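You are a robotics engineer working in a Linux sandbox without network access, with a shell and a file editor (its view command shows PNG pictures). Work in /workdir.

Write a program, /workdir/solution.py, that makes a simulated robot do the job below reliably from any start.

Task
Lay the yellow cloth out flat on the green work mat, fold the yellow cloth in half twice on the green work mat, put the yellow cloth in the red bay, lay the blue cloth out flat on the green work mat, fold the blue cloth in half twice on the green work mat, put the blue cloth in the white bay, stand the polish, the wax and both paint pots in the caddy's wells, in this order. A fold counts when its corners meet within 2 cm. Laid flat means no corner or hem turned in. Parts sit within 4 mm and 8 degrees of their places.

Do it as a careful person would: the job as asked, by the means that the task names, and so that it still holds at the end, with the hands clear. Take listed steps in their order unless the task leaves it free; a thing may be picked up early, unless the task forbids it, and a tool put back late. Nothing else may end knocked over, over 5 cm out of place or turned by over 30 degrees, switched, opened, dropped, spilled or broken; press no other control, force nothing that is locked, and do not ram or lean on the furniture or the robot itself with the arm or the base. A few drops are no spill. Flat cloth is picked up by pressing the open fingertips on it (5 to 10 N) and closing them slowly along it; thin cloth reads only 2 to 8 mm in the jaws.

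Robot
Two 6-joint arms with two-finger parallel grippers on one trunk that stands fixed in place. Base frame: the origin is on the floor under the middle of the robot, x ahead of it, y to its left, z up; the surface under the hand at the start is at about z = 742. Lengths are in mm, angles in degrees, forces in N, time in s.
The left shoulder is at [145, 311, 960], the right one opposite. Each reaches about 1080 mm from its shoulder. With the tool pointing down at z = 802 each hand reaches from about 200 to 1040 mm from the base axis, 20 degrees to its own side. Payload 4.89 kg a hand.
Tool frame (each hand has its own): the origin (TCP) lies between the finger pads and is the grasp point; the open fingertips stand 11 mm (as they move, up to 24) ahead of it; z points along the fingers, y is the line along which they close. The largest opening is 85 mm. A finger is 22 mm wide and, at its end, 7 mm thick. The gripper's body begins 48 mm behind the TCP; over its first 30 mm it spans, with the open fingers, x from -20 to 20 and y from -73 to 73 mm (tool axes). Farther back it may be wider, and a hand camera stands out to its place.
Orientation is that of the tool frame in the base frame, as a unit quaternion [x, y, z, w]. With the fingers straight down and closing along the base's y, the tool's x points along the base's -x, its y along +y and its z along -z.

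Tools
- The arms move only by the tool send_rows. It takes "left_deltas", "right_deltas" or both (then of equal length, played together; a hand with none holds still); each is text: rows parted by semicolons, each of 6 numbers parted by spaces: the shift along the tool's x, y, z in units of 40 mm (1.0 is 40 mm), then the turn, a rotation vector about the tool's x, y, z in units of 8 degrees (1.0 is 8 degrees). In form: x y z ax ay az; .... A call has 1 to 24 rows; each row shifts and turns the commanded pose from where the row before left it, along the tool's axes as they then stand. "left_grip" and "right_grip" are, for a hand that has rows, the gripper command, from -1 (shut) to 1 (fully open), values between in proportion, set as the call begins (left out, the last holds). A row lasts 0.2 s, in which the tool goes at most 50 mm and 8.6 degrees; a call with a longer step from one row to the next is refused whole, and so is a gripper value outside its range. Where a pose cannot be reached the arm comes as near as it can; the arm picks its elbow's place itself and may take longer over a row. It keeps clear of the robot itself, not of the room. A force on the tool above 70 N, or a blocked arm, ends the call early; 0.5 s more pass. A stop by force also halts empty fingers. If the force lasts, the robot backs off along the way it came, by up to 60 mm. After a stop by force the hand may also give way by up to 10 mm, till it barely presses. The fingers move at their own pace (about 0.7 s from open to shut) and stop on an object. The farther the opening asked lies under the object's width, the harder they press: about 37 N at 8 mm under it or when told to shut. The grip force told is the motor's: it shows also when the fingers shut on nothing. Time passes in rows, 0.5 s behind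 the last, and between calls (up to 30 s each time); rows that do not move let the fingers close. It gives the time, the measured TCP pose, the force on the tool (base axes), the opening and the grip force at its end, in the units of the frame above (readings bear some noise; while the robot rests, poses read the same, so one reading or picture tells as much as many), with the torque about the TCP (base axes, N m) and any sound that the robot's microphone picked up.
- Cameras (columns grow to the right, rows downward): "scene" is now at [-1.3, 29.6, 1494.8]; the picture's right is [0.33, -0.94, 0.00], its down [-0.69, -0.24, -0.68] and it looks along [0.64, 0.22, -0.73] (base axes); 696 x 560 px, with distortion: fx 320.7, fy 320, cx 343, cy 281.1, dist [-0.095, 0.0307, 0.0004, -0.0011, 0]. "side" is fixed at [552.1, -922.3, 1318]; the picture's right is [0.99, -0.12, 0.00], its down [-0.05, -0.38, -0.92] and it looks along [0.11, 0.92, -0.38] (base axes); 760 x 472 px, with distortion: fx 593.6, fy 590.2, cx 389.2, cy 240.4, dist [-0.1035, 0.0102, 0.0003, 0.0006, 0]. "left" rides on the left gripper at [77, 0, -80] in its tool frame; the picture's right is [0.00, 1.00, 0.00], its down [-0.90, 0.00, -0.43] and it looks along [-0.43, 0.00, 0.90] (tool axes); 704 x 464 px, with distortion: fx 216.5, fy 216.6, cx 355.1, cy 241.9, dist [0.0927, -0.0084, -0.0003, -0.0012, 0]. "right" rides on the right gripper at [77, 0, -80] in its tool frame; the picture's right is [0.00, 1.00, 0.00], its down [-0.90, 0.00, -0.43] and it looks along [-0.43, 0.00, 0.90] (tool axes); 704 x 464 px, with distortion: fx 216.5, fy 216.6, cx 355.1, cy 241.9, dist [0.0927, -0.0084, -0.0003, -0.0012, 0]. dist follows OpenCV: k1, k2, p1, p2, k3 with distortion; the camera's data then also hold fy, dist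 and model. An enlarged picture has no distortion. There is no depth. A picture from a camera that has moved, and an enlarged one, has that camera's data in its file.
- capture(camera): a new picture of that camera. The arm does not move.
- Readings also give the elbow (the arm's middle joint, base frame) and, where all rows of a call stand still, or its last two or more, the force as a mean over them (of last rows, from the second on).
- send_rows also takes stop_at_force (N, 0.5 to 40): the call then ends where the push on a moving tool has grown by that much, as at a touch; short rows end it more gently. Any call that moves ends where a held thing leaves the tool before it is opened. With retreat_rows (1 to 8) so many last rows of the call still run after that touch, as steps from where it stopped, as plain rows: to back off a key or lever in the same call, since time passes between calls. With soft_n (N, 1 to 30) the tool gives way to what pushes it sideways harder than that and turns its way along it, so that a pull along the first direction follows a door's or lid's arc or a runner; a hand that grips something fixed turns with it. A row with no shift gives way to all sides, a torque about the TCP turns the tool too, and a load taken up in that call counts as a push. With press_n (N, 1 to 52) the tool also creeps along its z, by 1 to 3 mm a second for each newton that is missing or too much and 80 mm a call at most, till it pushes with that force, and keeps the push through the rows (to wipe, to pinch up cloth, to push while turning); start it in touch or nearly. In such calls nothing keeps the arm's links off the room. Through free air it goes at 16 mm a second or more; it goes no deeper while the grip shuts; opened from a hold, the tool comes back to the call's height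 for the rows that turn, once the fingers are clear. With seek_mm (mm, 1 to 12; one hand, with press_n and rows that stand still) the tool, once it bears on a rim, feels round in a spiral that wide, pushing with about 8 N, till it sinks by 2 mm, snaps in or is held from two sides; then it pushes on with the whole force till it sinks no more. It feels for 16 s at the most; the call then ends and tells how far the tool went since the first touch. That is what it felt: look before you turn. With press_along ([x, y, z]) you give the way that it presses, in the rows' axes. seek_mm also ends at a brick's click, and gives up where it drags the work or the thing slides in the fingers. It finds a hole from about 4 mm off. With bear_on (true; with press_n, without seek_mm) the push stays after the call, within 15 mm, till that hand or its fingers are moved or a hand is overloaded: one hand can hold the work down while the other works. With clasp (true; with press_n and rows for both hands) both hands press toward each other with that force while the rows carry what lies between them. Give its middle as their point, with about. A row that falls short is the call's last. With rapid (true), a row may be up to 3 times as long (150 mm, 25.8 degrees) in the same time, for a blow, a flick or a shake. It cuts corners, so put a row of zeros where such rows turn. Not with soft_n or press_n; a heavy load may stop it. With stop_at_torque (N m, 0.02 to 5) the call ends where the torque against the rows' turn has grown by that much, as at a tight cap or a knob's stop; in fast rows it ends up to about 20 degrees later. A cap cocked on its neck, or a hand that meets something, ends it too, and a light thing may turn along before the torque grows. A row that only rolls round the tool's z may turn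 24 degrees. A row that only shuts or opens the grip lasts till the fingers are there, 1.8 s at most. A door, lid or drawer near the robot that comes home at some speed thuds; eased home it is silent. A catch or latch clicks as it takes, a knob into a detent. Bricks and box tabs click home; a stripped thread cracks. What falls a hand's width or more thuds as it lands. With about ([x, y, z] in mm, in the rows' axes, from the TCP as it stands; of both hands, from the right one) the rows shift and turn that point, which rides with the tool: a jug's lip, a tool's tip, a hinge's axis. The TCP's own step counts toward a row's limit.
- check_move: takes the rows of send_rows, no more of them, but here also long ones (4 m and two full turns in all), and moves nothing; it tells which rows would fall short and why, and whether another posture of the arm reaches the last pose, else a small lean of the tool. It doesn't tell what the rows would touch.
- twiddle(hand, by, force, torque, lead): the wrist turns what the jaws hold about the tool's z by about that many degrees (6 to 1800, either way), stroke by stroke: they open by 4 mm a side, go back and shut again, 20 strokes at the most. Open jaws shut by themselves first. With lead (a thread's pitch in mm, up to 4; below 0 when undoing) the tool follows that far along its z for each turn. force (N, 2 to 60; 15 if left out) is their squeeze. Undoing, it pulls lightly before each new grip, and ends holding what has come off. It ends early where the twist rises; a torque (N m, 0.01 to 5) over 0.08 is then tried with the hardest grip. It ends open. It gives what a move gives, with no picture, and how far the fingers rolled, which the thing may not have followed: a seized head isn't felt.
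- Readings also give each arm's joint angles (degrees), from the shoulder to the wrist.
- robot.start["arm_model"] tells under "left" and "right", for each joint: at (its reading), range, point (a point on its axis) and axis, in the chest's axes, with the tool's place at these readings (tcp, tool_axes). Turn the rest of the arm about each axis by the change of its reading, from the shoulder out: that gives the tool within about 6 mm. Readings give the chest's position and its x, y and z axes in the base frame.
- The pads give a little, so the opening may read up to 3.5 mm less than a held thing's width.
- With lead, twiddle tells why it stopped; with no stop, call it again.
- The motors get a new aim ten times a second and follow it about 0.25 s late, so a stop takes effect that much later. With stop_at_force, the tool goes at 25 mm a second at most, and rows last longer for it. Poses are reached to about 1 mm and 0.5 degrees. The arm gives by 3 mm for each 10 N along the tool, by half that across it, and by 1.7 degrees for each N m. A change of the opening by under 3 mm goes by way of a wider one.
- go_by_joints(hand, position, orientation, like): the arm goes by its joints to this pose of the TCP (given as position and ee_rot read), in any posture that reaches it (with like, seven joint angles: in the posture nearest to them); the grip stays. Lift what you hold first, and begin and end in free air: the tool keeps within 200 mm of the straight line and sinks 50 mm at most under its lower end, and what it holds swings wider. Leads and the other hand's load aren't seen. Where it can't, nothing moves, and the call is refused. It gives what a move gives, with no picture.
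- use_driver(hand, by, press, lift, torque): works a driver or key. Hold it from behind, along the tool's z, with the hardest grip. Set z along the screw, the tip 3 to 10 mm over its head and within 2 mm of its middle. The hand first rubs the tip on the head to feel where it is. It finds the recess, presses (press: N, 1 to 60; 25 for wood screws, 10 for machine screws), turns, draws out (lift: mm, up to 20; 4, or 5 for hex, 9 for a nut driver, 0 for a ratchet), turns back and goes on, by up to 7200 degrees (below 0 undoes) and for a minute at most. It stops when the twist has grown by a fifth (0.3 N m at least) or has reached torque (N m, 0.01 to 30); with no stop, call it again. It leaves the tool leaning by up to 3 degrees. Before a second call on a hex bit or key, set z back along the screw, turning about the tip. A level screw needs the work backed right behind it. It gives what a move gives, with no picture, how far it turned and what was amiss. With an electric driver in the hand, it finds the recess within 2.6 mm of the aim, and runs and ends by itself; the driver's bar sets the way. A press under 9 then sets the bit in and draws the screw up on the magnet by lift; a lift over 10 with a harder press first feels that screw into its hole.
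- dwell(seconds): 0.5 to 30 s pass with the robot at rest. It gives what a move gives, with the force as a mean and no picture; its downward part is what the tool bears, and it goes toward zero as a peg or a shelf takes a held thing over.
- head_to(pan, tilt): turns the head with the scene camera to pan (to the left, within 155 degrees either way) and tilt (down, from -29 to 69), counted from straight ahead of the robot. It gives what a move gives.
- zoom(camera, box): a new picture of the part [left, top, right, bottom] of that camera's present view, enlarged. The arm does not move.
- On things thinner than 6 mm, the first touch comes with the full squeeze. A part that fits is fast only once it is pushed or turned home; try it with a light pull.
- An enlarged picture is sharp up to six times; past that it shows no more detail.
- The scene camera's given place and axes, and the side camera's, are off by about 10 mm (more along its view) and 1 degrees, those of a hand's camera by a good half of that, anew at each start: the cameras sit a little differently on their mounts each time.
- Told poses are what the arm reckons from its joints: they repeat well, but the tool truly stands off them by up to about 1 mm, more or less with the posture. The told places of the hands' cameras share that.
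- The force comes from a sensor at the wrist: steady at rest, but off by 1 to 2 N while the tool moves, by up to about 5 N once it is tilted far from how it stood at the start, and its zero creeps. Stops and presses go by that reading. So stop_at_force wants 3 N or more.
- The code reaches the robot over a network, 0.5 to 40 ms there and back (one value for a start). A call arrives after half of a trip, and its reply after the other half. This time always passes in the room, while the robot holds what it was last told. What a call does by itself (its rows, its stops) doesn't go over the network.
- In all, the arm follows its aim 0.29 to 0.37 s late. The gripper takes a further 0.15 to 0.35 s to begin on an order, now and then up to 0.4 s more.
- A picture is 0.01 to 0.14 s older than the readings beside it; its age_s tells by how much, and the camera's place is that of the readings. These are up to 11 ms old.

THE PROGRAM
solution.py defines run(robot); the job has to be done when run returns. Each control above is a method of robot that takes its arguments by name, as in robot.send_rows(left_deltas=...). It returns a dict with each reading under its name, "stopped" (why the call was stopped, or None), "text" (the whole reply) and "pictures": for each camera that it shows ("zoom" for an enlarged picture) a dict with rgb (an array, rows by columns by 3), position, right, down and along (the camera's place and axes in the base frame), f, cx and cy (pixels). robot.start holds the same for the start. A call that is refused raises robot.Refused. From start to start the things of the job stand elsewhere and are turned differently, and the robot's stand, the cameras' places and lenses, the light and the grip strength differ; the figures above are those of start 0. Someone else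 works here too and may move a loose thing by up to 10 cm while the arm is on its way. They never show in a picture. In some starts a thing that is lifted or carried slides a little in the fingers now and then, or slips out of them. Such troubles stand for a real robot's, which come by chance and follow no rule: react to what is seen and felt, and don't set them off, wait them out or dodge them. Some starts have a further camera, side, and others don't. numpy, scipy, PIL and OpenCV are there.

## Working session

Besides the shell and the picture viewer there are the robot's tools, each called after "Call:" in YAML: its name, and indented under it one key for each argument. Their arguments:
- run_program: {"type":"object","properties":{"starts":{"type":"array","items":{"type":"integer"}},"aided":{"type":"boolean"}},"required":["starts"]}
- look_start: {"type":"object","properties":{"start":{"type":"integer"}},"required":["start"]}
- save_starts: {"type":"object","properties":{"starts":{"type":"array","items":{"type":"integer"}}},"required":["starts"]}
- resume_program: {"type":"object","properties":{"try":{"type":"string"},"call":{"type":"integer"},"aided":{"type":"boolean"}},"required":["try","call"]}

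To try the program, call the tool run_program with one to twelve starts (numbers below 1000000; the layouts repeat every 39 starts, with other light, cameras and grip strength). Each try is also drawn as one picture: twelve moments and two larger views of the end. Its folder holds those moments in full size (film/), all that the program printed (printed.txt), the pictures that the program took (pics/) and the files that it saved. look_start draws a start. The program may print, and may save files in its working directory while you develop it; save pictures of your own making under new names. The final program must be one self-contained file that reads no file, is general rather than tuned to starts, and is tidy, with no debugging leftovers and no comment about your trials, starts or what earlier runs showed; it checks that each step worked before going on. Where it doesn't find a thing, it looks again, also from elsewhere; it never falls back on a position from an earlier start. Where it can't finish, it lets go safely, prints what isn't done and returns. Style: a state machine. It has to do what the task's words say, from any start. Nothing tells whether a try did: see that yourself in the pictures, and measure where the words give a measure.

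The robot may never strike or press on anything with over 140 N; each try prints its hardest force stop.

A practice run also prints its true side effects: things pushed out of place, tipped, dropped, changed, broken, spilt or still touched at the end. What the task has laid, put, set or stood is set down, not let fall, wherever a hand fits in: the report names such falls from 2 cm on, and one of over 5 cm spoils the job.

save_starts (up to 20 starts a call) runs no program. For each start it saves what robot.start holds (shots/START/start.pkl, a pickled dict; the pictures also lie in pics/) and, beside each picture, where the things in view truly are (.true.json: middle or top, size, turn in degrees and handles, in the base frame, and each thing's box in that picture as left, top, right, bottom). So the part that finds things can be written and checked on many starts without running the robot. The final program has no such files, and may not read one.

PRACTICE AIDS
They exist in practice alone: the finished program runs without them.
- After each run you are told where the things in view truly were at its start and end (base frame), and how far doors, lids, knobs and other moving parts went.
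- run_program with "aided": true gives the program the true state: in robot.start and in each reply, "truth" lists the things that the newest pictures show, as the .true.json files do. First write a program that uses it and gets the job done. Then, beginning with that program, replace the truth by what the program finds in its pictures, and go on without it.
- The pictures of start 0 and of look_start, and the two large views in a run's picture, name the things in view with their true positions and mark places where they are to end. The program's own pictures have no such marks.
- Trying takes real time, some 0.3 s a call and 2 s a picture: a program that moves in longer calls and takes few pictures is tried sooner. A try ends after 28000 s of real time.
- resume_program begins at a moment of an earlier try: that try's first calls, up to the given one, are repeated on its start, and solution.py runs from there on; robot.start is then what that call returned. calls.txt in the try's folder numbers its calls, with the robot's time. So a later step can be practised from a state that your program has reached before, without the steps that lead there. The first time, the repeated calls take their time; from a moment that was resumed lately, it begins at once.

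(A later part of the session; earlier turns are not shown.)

```bash
cd /workdir; cat src/f_cloth.py
```

```text
# ---------------------------------------------------------------- handling a cloth

LANE_Y = 80.0                   # the middle of the strip of the mat on which cloths are laid
HEAPS = {"yellow": (-60, 340), "blue": (140, 340)}      # where to look first, in the mat's frame
OUTWARD = {LEFT: 1, RIGHT: -1}
PINCH = 30.0                    # the fingers' opening before a pinch
SPLAY = {LEFT: 15.0, RIGHT: 25.0}

# Ways to lay what hangs from the hands: advance, height, the fingertips' trailing lean, mm a row.
TRAIL_WAY = ((0, 370, 0, 12), (30, 330, 0, 22), (110, 285, 0, 22), (210, 200, 0, 22), (340, 50, -15, 22),
             (370, 20, -15, 22))
SPREAD_WAY = ((0, 280, 0, 12), (25, 237, 0, 15), (75, 192, 0, 18), (165, 117, -8, 22), (270, 32, -15, 22),
              (305, 18, -15, 12))
FOLD_WAY = ((0, 152, 0, 25), (1, 150, 0, 0.7), (12, 132, 0, 14), (27, 112, 0, 14), (62, 88, 12, 16),
            (112, 50, 30, 16), (147, 21, 30, 16), (162, 12, 30, 10))
OVERHANG = 21.0                 # so far cloth juts out over a rim without drooping
FLAT_TILT = 48.0                # the hand's lean as it takes cloth from the side
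TAIL = 60.0                     # a trailed square follows the hand like a point so far behind it
WRIST_NEAR = 312.0              # a wrist nearer than this meets the trunk


def placed(hold, frame, height, lean=(0, 0)):
    """The poses of hands that stand as the hold ({hand: pose}) says within a frame."""
    return {h: tilted(pose(frame.at(p[:2]), height, p[3] + frame.yaw, *p[4:]), lean) for h, p in hold.items()}


def laying(hold, start, direction, way):
    """The stations that lay a hanging cloth from a start frame on, along a direction in that frame."""
    ahead, stations = turned(direction, start.yaw), []
    for advance, height, lean, step in way:
        place = start.centre + advance * ahead
        if ahead[0] < -0.7:
            lean = min(lean, np.degrees((place[0] - WRIST_NEAR) / 266))
        stations.append({**placed(hold, Frame(place, start.yaw), height, -lean * ahead), "step": step})
    return stations


def abreast(span):
    """The hold of two hands side by side, leaning apart where they are close."""
    return {h: pose([0, side * span / 2], 0, -90 * side, SPLAY[h] * ramp(span, 205, 130)) for h, side in OUTWARD.items()}


class Cloth:
    """Spreads, folds and puts away the cloth of one colour."""

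    def __init__(self, bench, colour):
        self.bench, self.arms, self.colour = bench, bench.arms, colour
        self.outline = self.view = None
        self.centre = None              # where it should lie
        self.held_at = []               # where the hands last let go of it
        self.sense = 0                  # the sense in which it was just spread
        self.folded = False             # whether a fold has brought its corners to the far side
        self.lifts = self.touch_ups = self.near_misses = self.folds = 0
        self.random = np.random.default_rng(0)

    def trace(self, centre, half, level):
        """Takes the outline of the cloth, as lying on that level, from where the camera is."""
        SPY[0].tag = 'look ' + self.colour  # DBG
        self.view = self.bench.eye.enlarged(centre, half)
        SPY[0].tag = ''  # DBG
        rim = cloth_rim(self.view, self.colour, centre, half + 100, self.bench.caddy, level)
        self.outline = None if rim is None else Outline(rim)
        return self.outline

    def look(self, centre, half, height, level=2.0):
        """Takes the outline from above, with the hands clear of the cloth."""
        poses = [pose(centre + [45, 0], h) for h in range(height, height - 101, -20)]
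        above = next((p for p in poses if self.arms.reaches(LEFT, p)), None)
        above = self.bench.vantage(poses[-1][:2], poses[-1][2]) if above is None else above
        self.arms.travel({LEFT: above, RIGHT: self.bench.aside()}, 85)
        return self.trace(centre, half, level)

    def find(self):
        """Looks for the cloth where it should lie, else elsewhere; and again, if it is off the picture's middle."""
        places = list(self.bench.mat.at([HEAPS[self.colour], (0, LANE_Y + 20), (-160, 100), (0, -150)]))
        for centre in places if self.centre is None else [self.centre] + places[1:] + places[:1]:
            for _ in range(3):
                if self.look(centre, 225, 330) is None:
                    break
                if np.abs(self.outline.rim - centre).max() < 185:
                    return self.outline
                offset = self.bench.mat.offsets((self.outline.rim.min(axis=0) + self.outline.rim.max(axis=0)) / 2)
                centre, last = self.bench.mat.at(np.clip(offset, [-200, -200], [150, 350])), centre
                if norm(centre - last) < 30:
                    return self.outline
        if self.outline is None:
            raise Setback(f"the {self.colour} cloth is not to be seen")
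        return self.outline

    def carry(self, stations, rest=1):
        """Takes the held cloth through stations, with the tools leaning where reach needs it."""
        hands = [h for h in HANDS if h in stations[0]]
        for station, hand in itertools.product(stations, hands):
            leaned = self.arms.leaned(hand, station[hand])
            station[hand] = station[hand] if leaned is None else leaned
        self.check_hold(hands)
        self.arms.follow(stations, rest=rest)
        self.check_hold(hands)

    def check_hold(self, hands):
        if min(self.arms.width(h) for h in hands) < 1.0:
            raise Slipped(f"the {self.colour} cloth is not in the fingers")

    def press(self, grips, force):
        """Sets the fingertips on the cloth and lowers them till they push with that force.

        An arm that is drawn in is stiff, and pushes less.
        """
        arms = self.arms
        touch = {h: raised(p, 2 + 11 * np.sin(np.radians(abs(p[4])))) for h, p in grips.items()}
        wanted = {h: np.interp(arm_shape(h, p)[1], [300, 500], [0.7 * force, force]) for h, p in grips.items()}
        arms.follow([{h: raised(p, 9) for h, p in touch.items()}], step=20, rest=4)
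        free = {h: arms.force(h)[2] for h in grips}
        arms.follow([touch], step=3, stop_at_force=8, rest=3)
        for _ in range(10):
            lack = {h: wanted[h] - arms.force(h)[2] + free[h] for h in grips if arms.aims[h][2] > touch[h][2] - 9}
            lack = {h: newtons for h, newtons in lack.items() if not -3 < newtons < 1}
            if not lack:
                return
            arms.follow([{h: raised(arms.aims[h], -np.clip(newtons / 3.5, -1, 2.5)) for h, newtons in lack.items()}],
                        rest=3)

    def pinch(self, grips, opening=PINCH):
        """Presses the open fingertips on the cloth under them and closes them along it."""
        arms = self.arms
        for force in (5.5, 8.0):
            self.press(grips, force)
            arms.stay(list(grips), opening=0)
            DBG('   shut', *[(h[0], round(arm_shape(h, p)[1]), round(p[4]), round(arms.pose(h)[2], 1), arms.force(h)[2], arms.width(h)) for h, p in grips.items()])
            grips = {h: p for h, p in grips.items() if arms.width(h) < 1.8}
            if not grips:
                return
            arms.follow([{h: raised(p, 25) for h, p in grips.items()}], step=8, opening=opening, rest=0)
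        raise Setback("the fingers missed the cloth")

    def pick_up(self, grips, destination):
        """Pinches the cloth in order to lay it anew."""
        self.lifts += 1
        self.arms.travel({h: raised(p, 55) for h, p in grips.items()}, PINCH, rest=0)
        self.pinch(grips)
        self.centre, self.held_at, self.sense, self.folded, self.touch_ups = destination, [], 0, False, 0

    def grip_at(self, hand, vertex, side, facing):
        """What speaks against pinching at a vertex, along its hem on one side (1 or -1), and the pose for it.

        A pinch leaves a crease. Along a hem that does no harm; across a corner it turns the corner in.
        """
        square, choices = ramp(vertex.angle, 50, 80), []
        place = vertex.place + (34 - 7 * square) * turned(vertex.inward, -16 * side * square)
        yaw = facing + wrap(bearing(vertex.inward) + side * (15 + 30 * square) - facing, 180)
        for turn in range(-20, 21, 10) if self.bench.room_at(place) else ():
            ends = self.arms.pitched(hand, [pose(place, self.bench.level(place) + h, yaw + turn) for h in (0, 60)])
            if ends is not None:
                heel = np.clip(ends[0][4], -8, 8) * heading(yaw + turn)
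                choices.append(((turn / 25) ** 2 + (ends[0][4] / 50) ** 2,
                                shifted(ends[0], heel * (heel @ vertex.inward > 0))))
        return min(choices, key=lambda choice: choice[0], default=(np.inf, None))

    def promise(self, vertex):
        """How likely a vertex is to be one of the cloth's own corners."""
        x, y = self.outline.frame.offsets(vertex.place)
        return vertex.corner + self.folded * (0.6 * np.sign(x) + 0.3 * np.sign(y))

    def choose_point(self):
        """The best grip for the left hand alone (at a likely corner, else anywhere), and its vertex."""
        outline, choices = self.outline, []
        spots = list(outline.vertices)
        for place in outline.rim[::40]:
            inward = unit(outline.frame.centre - place)
            spots += [Vertex(0, place + depth * inward, inward, 0, -0.55 - depth / 100) for depth in (0, 35)]
        for spot, side in itertools.product(spots, (1, -1)):
            cost, grip = self.grip_at(LEFT, spot, side, 0)
            if grip is not None and outline.depth(grip[:2]) > 5:
                choices.append((self.promise(spot) - cost + self.random.normal(0, 0.1), grip, spot))
        if not choices:
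            raise Setback(f"the {self.colour} cloth is out of reach")
        return max(choices, key=lambda choice: choice[0])[1:]

    def trail(self, grip, vertex):
        """Lifts the cloth by one point till it hangs, and trails it out across the mat."""
        mat = self.bench.mat
        start = Frame(mat.at([-30, 330]), mat.yaw + 7)
        hold = {LEFT: pose([0, 0], 0, np.clip(wrap(grip[3] + 90 - bearing(vertex.inward)), -135, 135))}
        self.pick_up({LEFT: grip}, start.at([0, -225]))
        self.carry([{LEFT: pose(grip[:2] + share * (start.centre - grip[:2]), height, grip[3]), "step": step}
                    for share, height, step in ((0.1, 120, 25), (0.6, 370, 35))], rest=0)
        self.carry(laying(hold, start, [0, -1], TRAIL_WAY))
        self.arms.withdraw([LEFT])

    def choose_pair(self):
        """The best grips for both hands, at best at the ends of a hem that hung free, and the sense to lay in.

        The sense is 1 away from the robot and -1 toward it; the cloth keeps its upper side up.
        """
        outline, choices = self.outline, []
        for right, left in itertools.permutations(outline.vertices, 2):
            span, turn = norm(left.place - right.place), wrap(bearing(left.place - right.place) - 90)
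            if span < 150 or not -80 < turn < 100:
                continue
            costs, grips = zip(*(self.grip_at(h, v, np.copysign(1, across(v.inward) @ heading(facing)), facing)
                                 for h, v, facing in ((LEFT, left, turn - 90), (RIGHT, right, turn + 90))))
            hem = ramp(outline.waviness(left, right), 25, 10) * ramp(abs(span - 240), 45, 20)
            again = sum(norm(v.place - place) < 55 for v in (left, right) for place in self.held_at)
            merit = ((self.promise(left) + self.promise(right)) * (1 + 0.5 * hem) + hem + min(span, 260) / 200
                     - 2 * left.corner * right.corner * ramp(span, 265, 285) - 0.5 * again ** 2
                     - sum(costs) - (turn / 150) ** 2 + self.random.normal(0, 0.1))
            if np.isfinite(merit) and hand_gap(dict(zip(HANDS, grips))) > 20:
                sense = -np.copysign(1, (left.inward + right.inward) @ heading(turn))
                choices.append((merit, dict(zip(HANDS, grips)), sense))
        return max(choices, key=lambda choice: choice[0])[1:] if choices else None

    def spread(self, grips, sense):
        """Lifts the cloth by two points, draws it out between them and lays it on the mat."""
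        mat = self.bench.mat
        line = grips[LEFT][:2] - grips[RIGHT][:2]
        middle, span, turn = grips[RIGHT][:2] + line / 2, norm(line) - 4, wrap(bearing(line) - 90 - mat.yaw)
        farthest = min(np.clip(790 - mat.centre[0], 140, 205), self.bench.free_depth() - 45)
        nearest = max(WRIST_NEAR + 45 - mat.centre[0], -230)
        start = Frame(mat.at([nearest if sense > 0 else farthest, LANE_Y]), mat.yaw)
        aloft, stations = placed(abreast(span), start, 0), []
        for share, height in ((0, 40), (0.1, 120), (0.25, 200), (0.5, 265), (0.75, 280), (1, 280)):
            frame = Frame(middle + share * (start.at([40 * sense, 0]) - middle), mat.yaw + (1 - share) * turn)
            stations.append({h: np.r_[p[:3], grips[h][3:] + share * (aloft[h][3:] - grips[h][3:])]
                             for h, p in placed(abreast(span), frame, height).items()} | {"step": 28})
        self.pick_up(grips, start.at([205 * sense, 0]))
        self.carry(stations, rest=3)
        if self.outline.open < 0.85:
            span = self.draw_out(span)
        self.carry(laying(abreast(span), start, [sense, 0], SPREAD_WAY))
        self.held_at, self.sense = [self.arms.aims[h][:2] for h in HANDS], sense
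        self.arms.withdraw(HANDS)

    def draw_out(self, span):
        """Parts the hands till the cloth between them begins to pull; returns the span just short of that."""
        arms = self.arms
        line = unit(arms.aims[LEFT][:2] - arms.aims[RIGHT][:2])
        ends = {h: shifted(arms.aims[h], OUTWARD[h] * line * max(300 - span, 1) / 2) for h in HANDS}

        def pull():
            return (arms.force(RIGHT) - arms.force(LEFT))[:2] @ line / 2

        slack = pull()
        for _ in range(8):
            if not arms.follow([ends], step=2, stop_at_force=2.5, rest=0):
                break
            arms.stay(HANDS, 3)
            DBG('   pull', round(norm(arms.pose(LEFT)[:2] - arms.pose(RIGHT)[:2])), pull() - slack)
            if pull() - slack > 0.8:
                break
        DBG('   drawn', round(span), round(norm(arms.pose(LEFT)[:2] - arms.pose(RIGHT)[:2])), pull() - slack, [arms.width(h) for h in HANDS])
        return norm(arms.pose(LEFT)[:2] - arms.pose(RIGHT)[:2]) - 7

    def touch(self, places, shifts, force, yaws=()):
        """Sets the shut fingertips on the cloth at places ({hand: place}), leaning as the coming shifts need."""
        grips = {}
        for hand, place in places.items():
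            p = pose(place, 0, dict(yaws).get(hand, -90 * OUTWARD[hand]))
            ends = self.arms.pitched(hand, [p, raised(shifted(p, shifts[hand]), 40)], 40)
            if ends is not None and self.bench.room_at(place):
                grips[hand] = ends[0]
        if len(grips) < 2 or hand_gap(grips) < 5:
            raise Setback(f"a corner of the {self.colour} cloth is out of reach")
        self.arms.travel({h: raised(p, 40) for h, p in grips.items()}, 0, rest=0)
        self.press(grips, force)

    def slide(self, corners, shifts):
        """Slides two corners (the left hand's and the right hand's) along the mat by shifts ({hand: shift})."""
        self.touch({h: self.inside(corner) for h, corner in zip(HANDS, corners)}, shifts, 3.0)
        ends = {h: shifted(self.arms.aims[h], by) for h, by in shifts.items()}
        self.arms.follow([ends | {"step": 7}, {h: raised(p, 30) for h, p in ends.items()}], step=15, rest=0)

    def inside(self, corner):
        """A place just inside the corner of that number, and past its tip if that is turned in."""
        place, gap = self.outline.corners[corner], self.outline.gaps[corner]
        return place + (24 + 2.2 * gap * (gap > 7)) * unit(self.outline.corners.mean(axis=0) - place)

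    def smooth(self):
        """Slides the cloth back by its trailing corners, which pulls out the pleat along the hem that was held."""
        back, corners = -60 * self.sense * heading(self.bench.mat.yaw), (3, 0) if self.sense > 0 else (2, 1)
        self.centre, self.sense = self.outline.frame.centre + back, 0
        self.slide(corners, dict.fromkeys(HANDS, back))

    def stretch(self):
        """Draws the ends of the shorter diagonal apart, which pulls out wrinkles."""
        corners = self.outline.corners
        left, right = min((2, 0), (3, 1), key=lambda ends: norm(corners[ends[0]] - corners[ends[1]]))
        diagonal = corners[left] - corners[right]
        lack = np.clip(1.45 * SIDE - norm(diagonal), 6, 50)
        self.slide((left, right), {h: OUTWARD[h] * lack / 2 * unit(diagonal) for h in HANDS})

    def turn_out(self):
        """Strokes a turned-in corner outward, just above the cloth, while the other hand holds that down."""
        arms, outline = self.arms, self.outline
        index = outline.gaps.argmax()
        corner, gap = outline.corners[index], max(outline.gaps[index], 11)
        inward = unit(outline.frame.centre - corner)
        hand, helper = HANDS if index > 1 else HANDS[::-1]
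        yaw = wrap(bearing(inward) + 90 + 15 * OUTWARD[hand], 180) - 15 * OUTWARD[hand]
        self.touch({hand: corner + (2 * gap + 18) * inward, helper: corner + 260 * inward},
                   {hand: -40 * inward, helper: (0, 0)}, 2.5, {hand: yaw})
        skim = raised(arms.aims[hand], arms.pose(hand)[2] + 0.7 - arms.aims[hand][2])
        end = np.r_[corner + (gap - 4) * inward, skim[2:]]
        arms.follow([{hand: skim, helper: raised(arms.aims[helper], -1)}, {hand: end}, {hand: raised(end, 24)}], step=3)
        arms.move(helper, raised(arms.aims[helper], 30), step=15, rest=0)

    def midline(self, first):
        """The rim's points in the middles of a side and of the opposite one."""
        corners = np.roll(self.outline.corners, -first, axis=0)
        ends = corners[:2].mean(axis=0), corners[2:].mean(axis=0)
        return [self.outline.crossing(end, ends[1] - ends[0]) for end in ends]

    def overweight(self, hand):
        """How much farther the cloth reaches to one side of the fingers than to the other."""
        view = View(self.arms.robot.capture(camera=hand)["pictures"][hand])
        p = self.arms.pose(hand)
        band = view.sample(at_height(Frame(p[:2], p[3]).at(grid([0, 0], (20, 150), 1.0)), 2), balanced(view.rgb))
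        along = np.flatnonzero(colour_mask(band, self.colour, 0.7).sum(axis=0) > 8) - 150
        DBG('    along', hand[0], along[[0, -1]] if len(along) else None)
        return along[0] + along[-1] if len(along) else np.inf

    def fold_once(self):
        """Lifts the flat cloth by its middle line, so that it hangs folded, and lays it as a strip.

        The strip's right end juts out over the caddy's rim, where a finger can get under both
        its layers. The right hand keeps hold of the fold there.
        """
        arms, caddy = self.arms, self.bench.caddy
        right, left = self.midline(0)
        frame = Frame((right + left) / 2, bearing(left - right) - 90)
        hold = {h: pose([0, OUTWARD[h] * (norm(left - right) / 2 - 12)], 0, -90) for h in HANDS}
        grips = {h: arms.pitched(h, [p, raised(p, FOLD_WAY[0][1])], 24) for h, p in placed(hold, frame, 0).items()}
        if any(ends is None or not self.bench.room_at(ends[0][:2]) for ends in grips.values()):
            raise Setback(f"the {self.colour} cloth lies out of reach for a fold")
        hems_x = max(78, WRIST_NEAR + 312 - caddy.centre[0])
        start = Frame(caddy.at([hems_x + 50, BAY_HALF - OVERHANG + norm(left - right) / 2]), caddy.yaw)
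        way = laying(hold, start, [-1, 0], FOLD_WAY)
        for station in way:
            station[RIGHT][2] += np.interp(station[RIGHT][2], [12, 112], [CADDY_TOP + 4, 0])
        arms.travel({h: raised(ends[0], 14) for h, ends in grips.items()}, 36)
        before = np.array([self.overweight(h) for h in HANDS])
        if np.abs(before).max() > 30:
            raise Setback(f"the {self.colour} cloth is no longer where it was")
        self.pinch({h: ends[0] for h, ends in grips.items()}, 36)
        after = np.array([self.overweight(h) for h in HANDS])
        DBG('   overweight', before, after - before)
        if np.abs(after - before).max() > 12:
            raise Setback(f"the fingers took the {self.colour} cloth off its middle")
        self.centre, self.folded = start.at([-110, 0]), True
        self.carry([{h: ends[1] for h, ends in grips.items()} | {"step": 16}], rest=0)
        self.carry(way)
        self.arms.withdraw([LEFT])
        held = way[-1][RIGHT]
        arms.move(RIGHT, tilted(pose(held, held[2], caddy.yaw - 90), 45 * heading(caddy.yaw)), rest=0)

    def look_at_strip(self):
        """The corners of the strip that the right hand holds: far right, far left and near left."""
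        centre = self.arms.aims[RIGHT][:2] + [50, 115]
        self.arms.travel({LEFT: self.bench.vantage(centre + [110, 30], 220)}, 85)
        if self.trace(centre, 170, 4) is None:
            raise Setback(f"the {self.colour} cloth is not to be seen")
        corners = self.outline.corners[1:].copy()
        corners[0] = self.view.ground(self.view.pixels(at_height(corners[0], 4)), CADDY_TOP + 2)
        return corners

    def grasp_flat(self, corner):
        """Takes the corner that juts out over the rim from the side; returns the hand's yaw for that."""
        arms, caddy = self.arms, self.bench.caddy
        x, y = caddy.offsets(corner) + [-15, 17]
        nail, ahead = caddy.at([max(x, 52), min(y, BAY_HALF - 6)]), heading(caddy.yaw + 90)
        for yaw in caddy.yaw + np.r_[15, -190:-211:-2]:
            pointing = heading(wrap(yaw, 180) + 90)
            grip = tilted(pose(nail + 14 * pointing, CADDY_FLOOR + 21, yaw), FLAT_TILT * pointing)
            ready = shifted(grip, -22 * ahead)
            if arms.reaches(LEFT, ready) and (yaw < -90 or arm_shape(LEFT, ready)[1] < 780):
                break
        else:
            raise Setback(f"the end of the {self.colour} cloth is out of reach")
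        arms.move(LEFT, self.bench.vantage(nail + [40, 130], 170, max(yaw, -150)), rest=0)
        arms.follow([{LEFT: raised(ready, 45)}, {LEFT: ready, "step": 10}, {LEFT: grip, "step": 6},
                     {LEFT: raised(grip, 12), "step": 6}], opening=42)
        TIPS(SPY[0], 'in', LEFT, (235, 150, 475, 350))  # DBG
        arms.stay([LEFT], opening=0)
        DBG('   flat', round(yaw), round(x), round(y), arms.width(LEFT), round(hand_gap(arms.aims)))
        return yaw

    def fold_twice(self, corners):
        """Turns the strip's right half over onto its left half, like a page."""
        arms, ahead = self.arms, heading(self.bench.caddy.yaw)
        yaw = self.grasp_flat(corners[0])
        end = bearing(corners[1] - corners[2])
        starts = {h: arms.aims[h][:2] for h in HANDS}
        goals = dict(zip(HANDS, Frame(corners[1], end).at([[-15, -15], [-114, -12]])))
        stations = []
        for angle in (18, 35, 50, 70, 90, 110, 130, 150, 165, 180):
            cos, sin = heading(angle)
            share, twist = (1 - cos) / 2, (1 - cos) * (-15 if yaw > -90 else 22)
            at = {h: pose(starts[h] + share * (goals[h] - starts[h]), 40 - 25 * share + 72 * sin) for h in HANDS}
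            at[LEFT][3], at[RIGHT][3] = yaw + twist, bearing(ahead) - 90 + angle
            lean = (FLAT_TILT - 78 * share) * heading(wrap(yaw, 180) + twist + 90) - 10 * sin * ahead
            stations.append({LEFT: tilted(at[LEFT], lean), RIGHT: tilted(at[RIGHT], 45 * ahead), "step": 14})
        self.carry(stations, rest=2)
        arms.follow([{h: raised(arms.aims[h], 4) for h in HANDS}], opening=16, rest=0)
        self.arms.withdraw(HANDS, 16)

    def gather(self, edge, inward):
        """Takes a fold with all its layers: one finger pins them, the other sweeps the mat up to it."""
        def stance(opening):
            sin = 2.6 / (max(opening, 8) + 7)
            return pose(edge + (22 - max(opening, 5) / 2) * inward, sin * (max(opening, 5) / 2 + 7),
                        bearing(inward) - 90, 0, np.degrees(np.arcsin(sin)))

        arms = self.arms
        arms.travel({LEFT: self.bench.vantage(self.bench.mat.at([-40, 230]), 200),
                     RIGHT: raised(stance(30), 25)}, 30, rest=0)
        self.press({RIGHT: stance(30)}, 5)
        lift = arms.aims[RIGHT][2] - stance(30)[2]
        for opening in (25, 20, 15, 10, 0):
            with suppress(Slipped):
                arms.move(RIGHT, raised(stance(opening), lift), opening=opening, rest=0)
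        DBG('   loop', round(arm_shape(RIGHT, stance(0))[1]), lift, arms.force(RIGHT)[2], arms.width(RIGHT))

    def put_away(self):
        """Takes the folded cloth by its last fold and trails it low over the rim into its bay."""
        bay, inward = self.bay(), across(unit(self.outline.corners[1] - self.outline.corners[0]))
        self.gather(self.midline(0)[0], inward)
        grip = self.arms.aims[RIGHT]
        tail = grip[:2] + TAIL * inward
        knots = np.array([tail, tail - 60 * inward, bay.at([0, 170]), bay.at([0, 110])])
        shares = np.linspace(0, 1, 11)[:, None]
        tails = shares ** [0, 1, 2, 3] * (1 - shares) ** [3, 2, 1, 0] * [1, 3, 3, 1] @ knots
        tails = np.vstack([tails, bay.at([[0, y] for y in np.linspace(90, TAIL - 51, 5)])])
        stations = []
        for tail, course in zip(tails[1:], np.gradient(tails, axis=0)[1:]):
            place = tail + TAIL * unit(course)
            height = min(50, 13 + 0.8 * norm(place - grip[:2]), 19 + 0.6 * norm(tail - tails[-1]))
            tilt = min(35, np.degrees((place[0] - WRIST_NEAR) / 266) / max(-unit(course)[0], 0.01))
            stations.append({RIGHT: pose(place, height, bearing(-course) - 90, 0, tilt), "step": 12})
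        stations[-1][RIGHT][5] = 28
        self.carry(stations)
        self.centre = bay.centre
        self.arms.withdraw([RIGHT], 22)

    def unevenness(self):
        return unevenness(self.view, self.outline.frame, np.maximum(self.outline.half - 20, 10))

    def bay(self):
        return Frame(self.bench.caddy.at(BAYS[self.colour]), self.bench.caddy.yaw)
```

```bash
cd /workdir; cat src/g_job.py; cat dev/main.py; cat dev/dbg.py; cat dev/log.sh; cat dev/mk.sh
```

```text
# ---------------------------------------------------------------- the job

MOST_STEPS, MOST_SETBACKS, MOST_LIFTS, MOST_FOLDS = 500, 30, 40, 5


def is_spread(outline):
    """Whether the cloth lies open and four-sided, if perhaps with pleats or a corner turned in."""
    filled = outline.open * SIDE ** 2 / max(cv2.contourArea(outline.corners.astype(np.float32)), 1)
    return (outline.open > 0.76 and filled > 0.94 and outline.gaps.max() < 26
            and outline.sides[1::2].min() > 230 and outline.sides[::2].min() > 185)


def is_taut(outline):
    return outline.open > 0.985 and np.abs(outline.sides - SIDE - 4).max() < 10.5


def is_strip(corners, gaps):
    sides = np.linalg.norm(np.diff(corners, axis=0), axis=1)
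    return (np.abs(sides - [240, 125]) < [14, 18]).all() and gaps[1:3].max() < 14


def is_square(cloth):
    """Whether the layers lie on one another: none sticks out, and no hem shows far inside the rim."""
    outline = cloth.outline
    return (outline is not None and np.abs(outline.sides - 125).max() < 14 and outline.gaps[:3].max() < 12
            and cloth.unevenness() < 0.048)


class Job:
    """The state machine: each state is a method that does one step and returns the next state."""

    def __init__(self, robot):
        self.robot = robot
        self.arms = Arms(robot)
        self.bench = Bench(self.arms)
        self.cloths = [Cloth(self.bench, colour) for colour in BAYS]
        self.flaws = []

    @property
    def cloth(self):
        return self.cloths[0]

    def run(self):
        state, setbacks = self.survey, 0
        for _ in range(MOST_STEPS):
            try:
                last = state  # DBG
                state = state()
                if NOTE(self, last, state): return  # DBG
            except (Setback, self.robot.Refused) as trouble:
                DBG('SETBACK', state.__name__, str(trouble)[:90], *[(self.arms.pose(h).round(), self.arms.width(h)) for h in HANDS])
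                setbacks += 1
                state = self.recover
            if state is None or setbacks > MOST_SETBACKS:
                break
        self.finish()

    def survey(self):
        self.bench.survey()
        return self.clear_mat

    def clear_mat(self):
        bench = self.bench
        if any(s.place is None for s in bench.supplies):
            bench.locate_supplies(bench.overviews())
        if not bench.in_the_way():
            return self.inspect
        bench.park(min(bench.in_the_way(), key=lambda s: (s.kind is not POLISH, -s.place[0])))
        return self.clear_mat

    def inspect(self):
        """Looks at the cloth and picks the step that brings it nearer to lying flat."""
        cloth = self.cloth
        outline = cloth.find()
        cloth.centre = outline.frame.centre
        x, y = self.bench.mat.offsets(cloth.centre)
        if is_spread(outline) and abs(x) < 100 and abs(y - LANE_Y) < 50 and abs(outline.frame.yaw) < 20:
            if is_taut(outline) and outline.gaps.max() < 8.5:
                return self.fold_once
            if cloth.sense:
                return self.smooth
            cloth.touch_ups += 1
            if cloth.touch_ups <= 3:
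                return self.turn_out if is_taut(outline) else self.stretch
            cloth.near_misses += 1
            if cloth.near_misses > 4 and is_taut(outline):
                self.flaws.append(f"a corner of the {cloth.colour} cloth stayed turned in")
                return self.fold_once
        elif is_spread(outline) and cloth.sense:
            return self.smooth
        if cloth.lifts > MOST_LIFTS:
            return None
        return self.trail if y > 280 else self.spread

    def trail(self):
        self.cloth.trail(*self.cloth.choose_point())
        return self.inspect

    def spread(self):
        """Lays the cloth out with both hands; a corner that stays turned under is brought to the top."""
        cloth, choice = self.cloth, self.cloth.choose_pair()
        if choice is None:
            return self.trail
        turn_over = cloth.touch_ups > 3 and cloth.outline.gaps.max() >= 8.5
        cloth.spread(choice[0], -choice[1] if turn_over else choice[1])
        return self.inspect

    def smooth(self):
        self.cloth.smooth()
        return self.inspect

    def stretch(self):
        self.cloth.stretch()
        return self.inspect

    def turn_out(self):
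        self.cloth.turn_out()
        return self.inspect

    def fold_once(self):
        self.cloth.touch_ups = 0
        self.bench.check_caddy()
        self.cloth.fold_once()
        return self.fold_twice

    def fold_twice(self):
        cloth = self.cloth
        cloth.folds += 1
        corners = cloth.look_at_strip()
        STRIP(self, corners)  # DBG
        if not is_strip(corners, cloth.outline.gaps) and cloth.folds < MOST_FOLDS:
            self.arms.withdraw([RIGHT])
            return self.inspect
        cloth.fold_twice(corners)
        return self.check_square

    def check_square(self):
        cloth = self.cloth
        cloth.centre = np.mean([self.arms.pose(h)[:2] for h in HANDS], axis=0) + [10, -55]
        if cloth.look(cloth.centre, 130, 200, 6) is None or cloth.outline.open > 0.35:
            return self.inspect
        return self.put_away if is_square(cloth) or cloth.folds >= MOST_FOLDS else self.trail

    def put_away(self):
        self.cloth.put_away()
        return self.check_bay

    def check_bay(self):
        cloth, bay = self.cloth, self.cloth.bay()
        outline = cloth.look(bay.centre, 120, 200, 10)
        NOTE(self, self.check_bay, self.check_bay); DBG('   bay', outline and (bay.offsets(outline.rim).min(0), bay.offsets(outline.rim).max(0)))  # DBG
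        if outline is None or np.abs(bay.offsets(outline.rim)).max() > BAY_HALF + 5:
            return self.inspect
        if not is_square(cloth):
            if cloth.folds < MOST_FOLDS:
                return self.trail
            self.flaws.append(f"the corners of the {cloth.colour} cloth may not meet within 2 cm")
        self.cloths.pop(0)
        return self.inspect if self.cloths else self.stow

    def stow(self):
        bench = self.bench
        supply = next((s for s in bench.supplies if not s.stowed), None)
        if supply is None:
            return None
        if supply.place is None:
            bench.locate_supplies(bench.overviews())
        if supply.place is None:
            raise Setback(f"the {supply.kind.name} is not to be seen")
        bench.stow(supply)
        return self.stow

    def recover(self):
        if self.bench.caddy is None:
            return self.survey
        self.release()
        return self.clear_mat if self.cloths else self.stow

    def release(self):
        """Sets down what the hands hold, lets go of it, and parts the hands."""
        arms, mat = self.arms, self.bench.mat
        shut = {h: arms.pose(h) for h in HANDS if arms.width(h) < 15}
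        if any(arms.width(h) > 0.5 and p[2] > 40 for h, p in shut.items()):
            room = min(min(mat.offsets(p[:2])[0] + 150, p[2]) for p in shut.values())
            with suppress(Setback):
                arms.follow([{h: np.r_[p[:2] - turned([max(room, 0), 0], mat.yaw), 30, p[3:]]
                              for h, p in shut.items()}], step=20)
        self.bench.put_down()
        for hand in HANDS:
            with suppress(Setback):
                if arms.width(hand) < 60:
                    arms.withdraw([hand], arms.width(hand) + 22)
        if hand_gap(arms.aims) < 30:
            arms.move(RIGHT, raised(shifted(arms.aims[RIGHT], [0, -140]), 60), step=20)

    def finish(self):
        """Takes the hands clear, and tells what is not done."""
        with suppress(Setback, self.robot.Refused):
            if self.bench.caddy is not None:
                self.release()
                self.arms.travel({LEFT: self.bench.vantage(self.bench.mat.at([-40, 200]), 220),
                                  RIGHT: self.bench.aside()}, 85)
        self.flaws += [f"the {cloth.colour} cloth is not folded and in its bay" for cloth in self.cloths]
        self.flaws += [f"the {s.kind.name} is not in its well" for s in self.bench.supplies if not s.stowed]
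        DBG('END', self.flaws)
        print("Not done: " + "; ".join(dict.fromkeys(self.flaws)) if self.flaws else "Done.")
def run(robot):
    Job(Spy(robot)).run()

import pickle, time
np.set_printoptions(suppress=True, precision=1, linewidth=200)
class Spy:
    """dev wrapper: counts calls, keeps truth, saves pictures"""
    def __init__(s, robot):
        SPY.append(s); s._r=robot; s.start=robot.start; s.Refused=robot.Refused; s.calls=0; s.truth={}; s.last=dict(robot.start); s.pots=[]
        s._note(robot.start,'start')
        if 'left_position' not in s.start:
            s.start=dict(s.dwell(seconds=0.5))
    def _note(s,rep,name):
        s.last.update(rep)
        T=rep.get('truth') or []
        for t in T: s.truth[t['name']]=t
        if T: s.pots=[t for t in T if t['name']=='paint pot'] or s.pots
        for c,p in (rep.get('pictures') or {}).items():
            d=dict(p); d['rgb']=cv2.imencode('.png',np.ascontiguousarray(p['rgb'][...,::-1]))[1]
            d['truth']=dict(s.truth); d['pots']=s.pots; d['tag']=getattr(s,'tag','') if 'tag' in s.__dict__ else ''
            d['readings']={k:v for k,v in s.last.items() if k.startswith(('left_','right_','time'))}
            pickle.dump(d,open(f'c{s.calls:04d}_{c}.pkl','wb'))
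    def __getattr__(s,n):
        f=getattr(s._r,n)
        def g(**kw):
            rep=f(**kw); s.calls+=1; s._note(rep,n)
            if n=='send_rows':
                o={k:v for k,v in kw.items() if 'deltas' not in k}
                for h in HANDS:
                    if h+'_deltas' in kw:
                        r=np.array([x.split() for x in kw[h+'_deltas'].split(';')],float)
                        print(s.calls,rep['time_s'],h[0],len(r),r[:,:3].sum(0)*40,o,'->',np.array(rep[h+'_position'])-[0,0,766],'F',rep[h+'_wrist_force'],'m',rep.get(h+'_mean force',[0,0,'-'])[2],'w',rep[h+'_width'],(rep['stopped'] or '')[:60],file=TRACE,flush=True)
                x=[l for l in rep['text'].split('\n') if l and not l.startswith(('left_','right_','chest','head','time','stops so')) and 'joints allow' not in l and 'as was asked' not in l]
                if x: DBG('      TEXT',x)
            return rep
        return g
    def st(s,h,tag=''):
        L=s.last; print(tag,'c',s.calls,'t',L['time_s'],h[0],L[h+'_position'],'F',L[h+'_wrist_force'],'w',L[h+'_width'])
    def cl(s,n='yellow cloth',tag=''):
        t=s.truth[n]; print('   ',tag,'c',s.calls,np.array(t['own_corners']).astype(int).tolist(),t['lies_open'],t['top_z']); return np.array(t['own_corners'])
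LOG=open('log.txt','w')
SPY=[]; TRACE=open('trace.txt','w')
def DBG(*a):
    s=SPY[0] if SPY else None
    print(f'[{s.calls} {s.last["time_s"]:.0f}s]' if s else '',*a,file=LOG,flush=True)
def TIPS(S,tag,hand='left',box=(280,205,430,345)):
    S.tag='t '+tag; S.zoom(camera=hand,box=list(box)); S.tag=''
def OC(S,col='yellow'):
    return np.array(S.truth[col+' cloth']['own_corners'])-[0,0,742]
def pairs(c):
    D=np.linalg.norm(c[:,None]-c,axis=-1); return np.array([D[0,1],D[1,2],D[2,3],D[3,0],D[0,2],D[1,3]]).round().astype(int)
def TRUE(C,tag):
    S=SPY[0]; TIPS(S,tag); TIPS(S,tag,'right')
    if C.colour+' cloth' in S.truth: c=OC(S,C.colour); DBG('  ',tag,[C.arms.width(h) for h in HANDS],pairs(c),'z',c[:,2])
def NOTE(J,last,nxt):
    S=SPY[0]; B=J.bench; n=last.__name__
    pickle.dump((B.eye.mount,B.mat.centre,B.mat.yaw,B.caddy.centre,B.caddy.yaw,[s.place for s in B.supplies]),open('state.pk' if J.cloths else 'state2.pk','wb')) if B.caddy else 0
    if J.cloths and J.cloth.outline and (n in('inspect','check_square') or last==nxt and n=='check_bay'):
        o=J.cloth.outline; t=S.truth.get(J.cloth.colour+' cloth')
        DBG(J.cloth.colour[0].upper(),n,'>',nxt.__name__,f'{o.open:.2f}',*((o.sides.round(),o.gaps.round(),f'u{100*J.cloth.unevenness():.1f}') if o.open>.85 or n!='inspect' else ()),'T',*((t['lies_open'],pairs(OC(S,J.cloth.colour)) if o.open>.85 or n!='inspect' else '') if t else ()))
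    t=S.truth.get('polishing caddy')
    if t:
        c=np.array(t['centre'][:2])
        if not CAD or norm(CAD[-1]-c)>2: CAD.append(c); len(CAD)>1 and DBG('   CADDY moved',c-CAD[-2],'in',n,'believed',B.caddy.centre-c)
    if n=='stow': DBG('stow',[s.stowed for s in B.supplies])
    return S.last['time_s']>TMAX or STOP(J,n,nxt and nxt.__name__)
CAD=[]
def STRIP(J,k):
    S=SPY[0]; C=J.cloth; K=J.bench.caddy; t=C.colour+' cloth' in S.truth
    DBG('   strip',K.offsets(k).ravel().round(),np.linalg.norm(np.diff(k,axis=0),axis=1).round(),C.outline.gaps[1:].round(),*(('T',np.sort(pairs(OC(S,C.colour)))[:2],np.c_[K.offsets(OC(S,C.colour)[:,:2]),OC(S,C.colour)[:,2]].round().ravel()) if t else ()))
TMAX=1100; STOP=lambda J,a,b:False
def IMB(C,G,k):
    A=C.arms; m={h:(tool_frame(A.pose(h))[1].T@A.readings[h+'_moment'])[0] for h in G}
    C.imb={h:round(100*(m[h]-C.imb[h])) for h in G} if k else m
#!/bin/bash
for r in /workdir/runs/$1*; do echo "== $(basename $r)"; sed 's/np.float64(\([^)]*\))/\1/g; s/array(\([^)]*\))/\1/g; s/\. /  /g; s/\.,/,/g; s/\.\]/]/g; s/  */ /g; s/\(\.[0-9][0-9]\)[0-9]*/\1/g' $r/log.txt | grep -E "${2:-.}" | cut -c1-${3:-220}; done
#!/bin/bash
cd /workdir; cat src/*.py dev/dbg.py "$@" > solution.py; python3 -m pyflakes solution.py 2>/dev/null | head; python3 -c "import ast;ast.parse(open('/workdir/solution.py').read())"; date
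```

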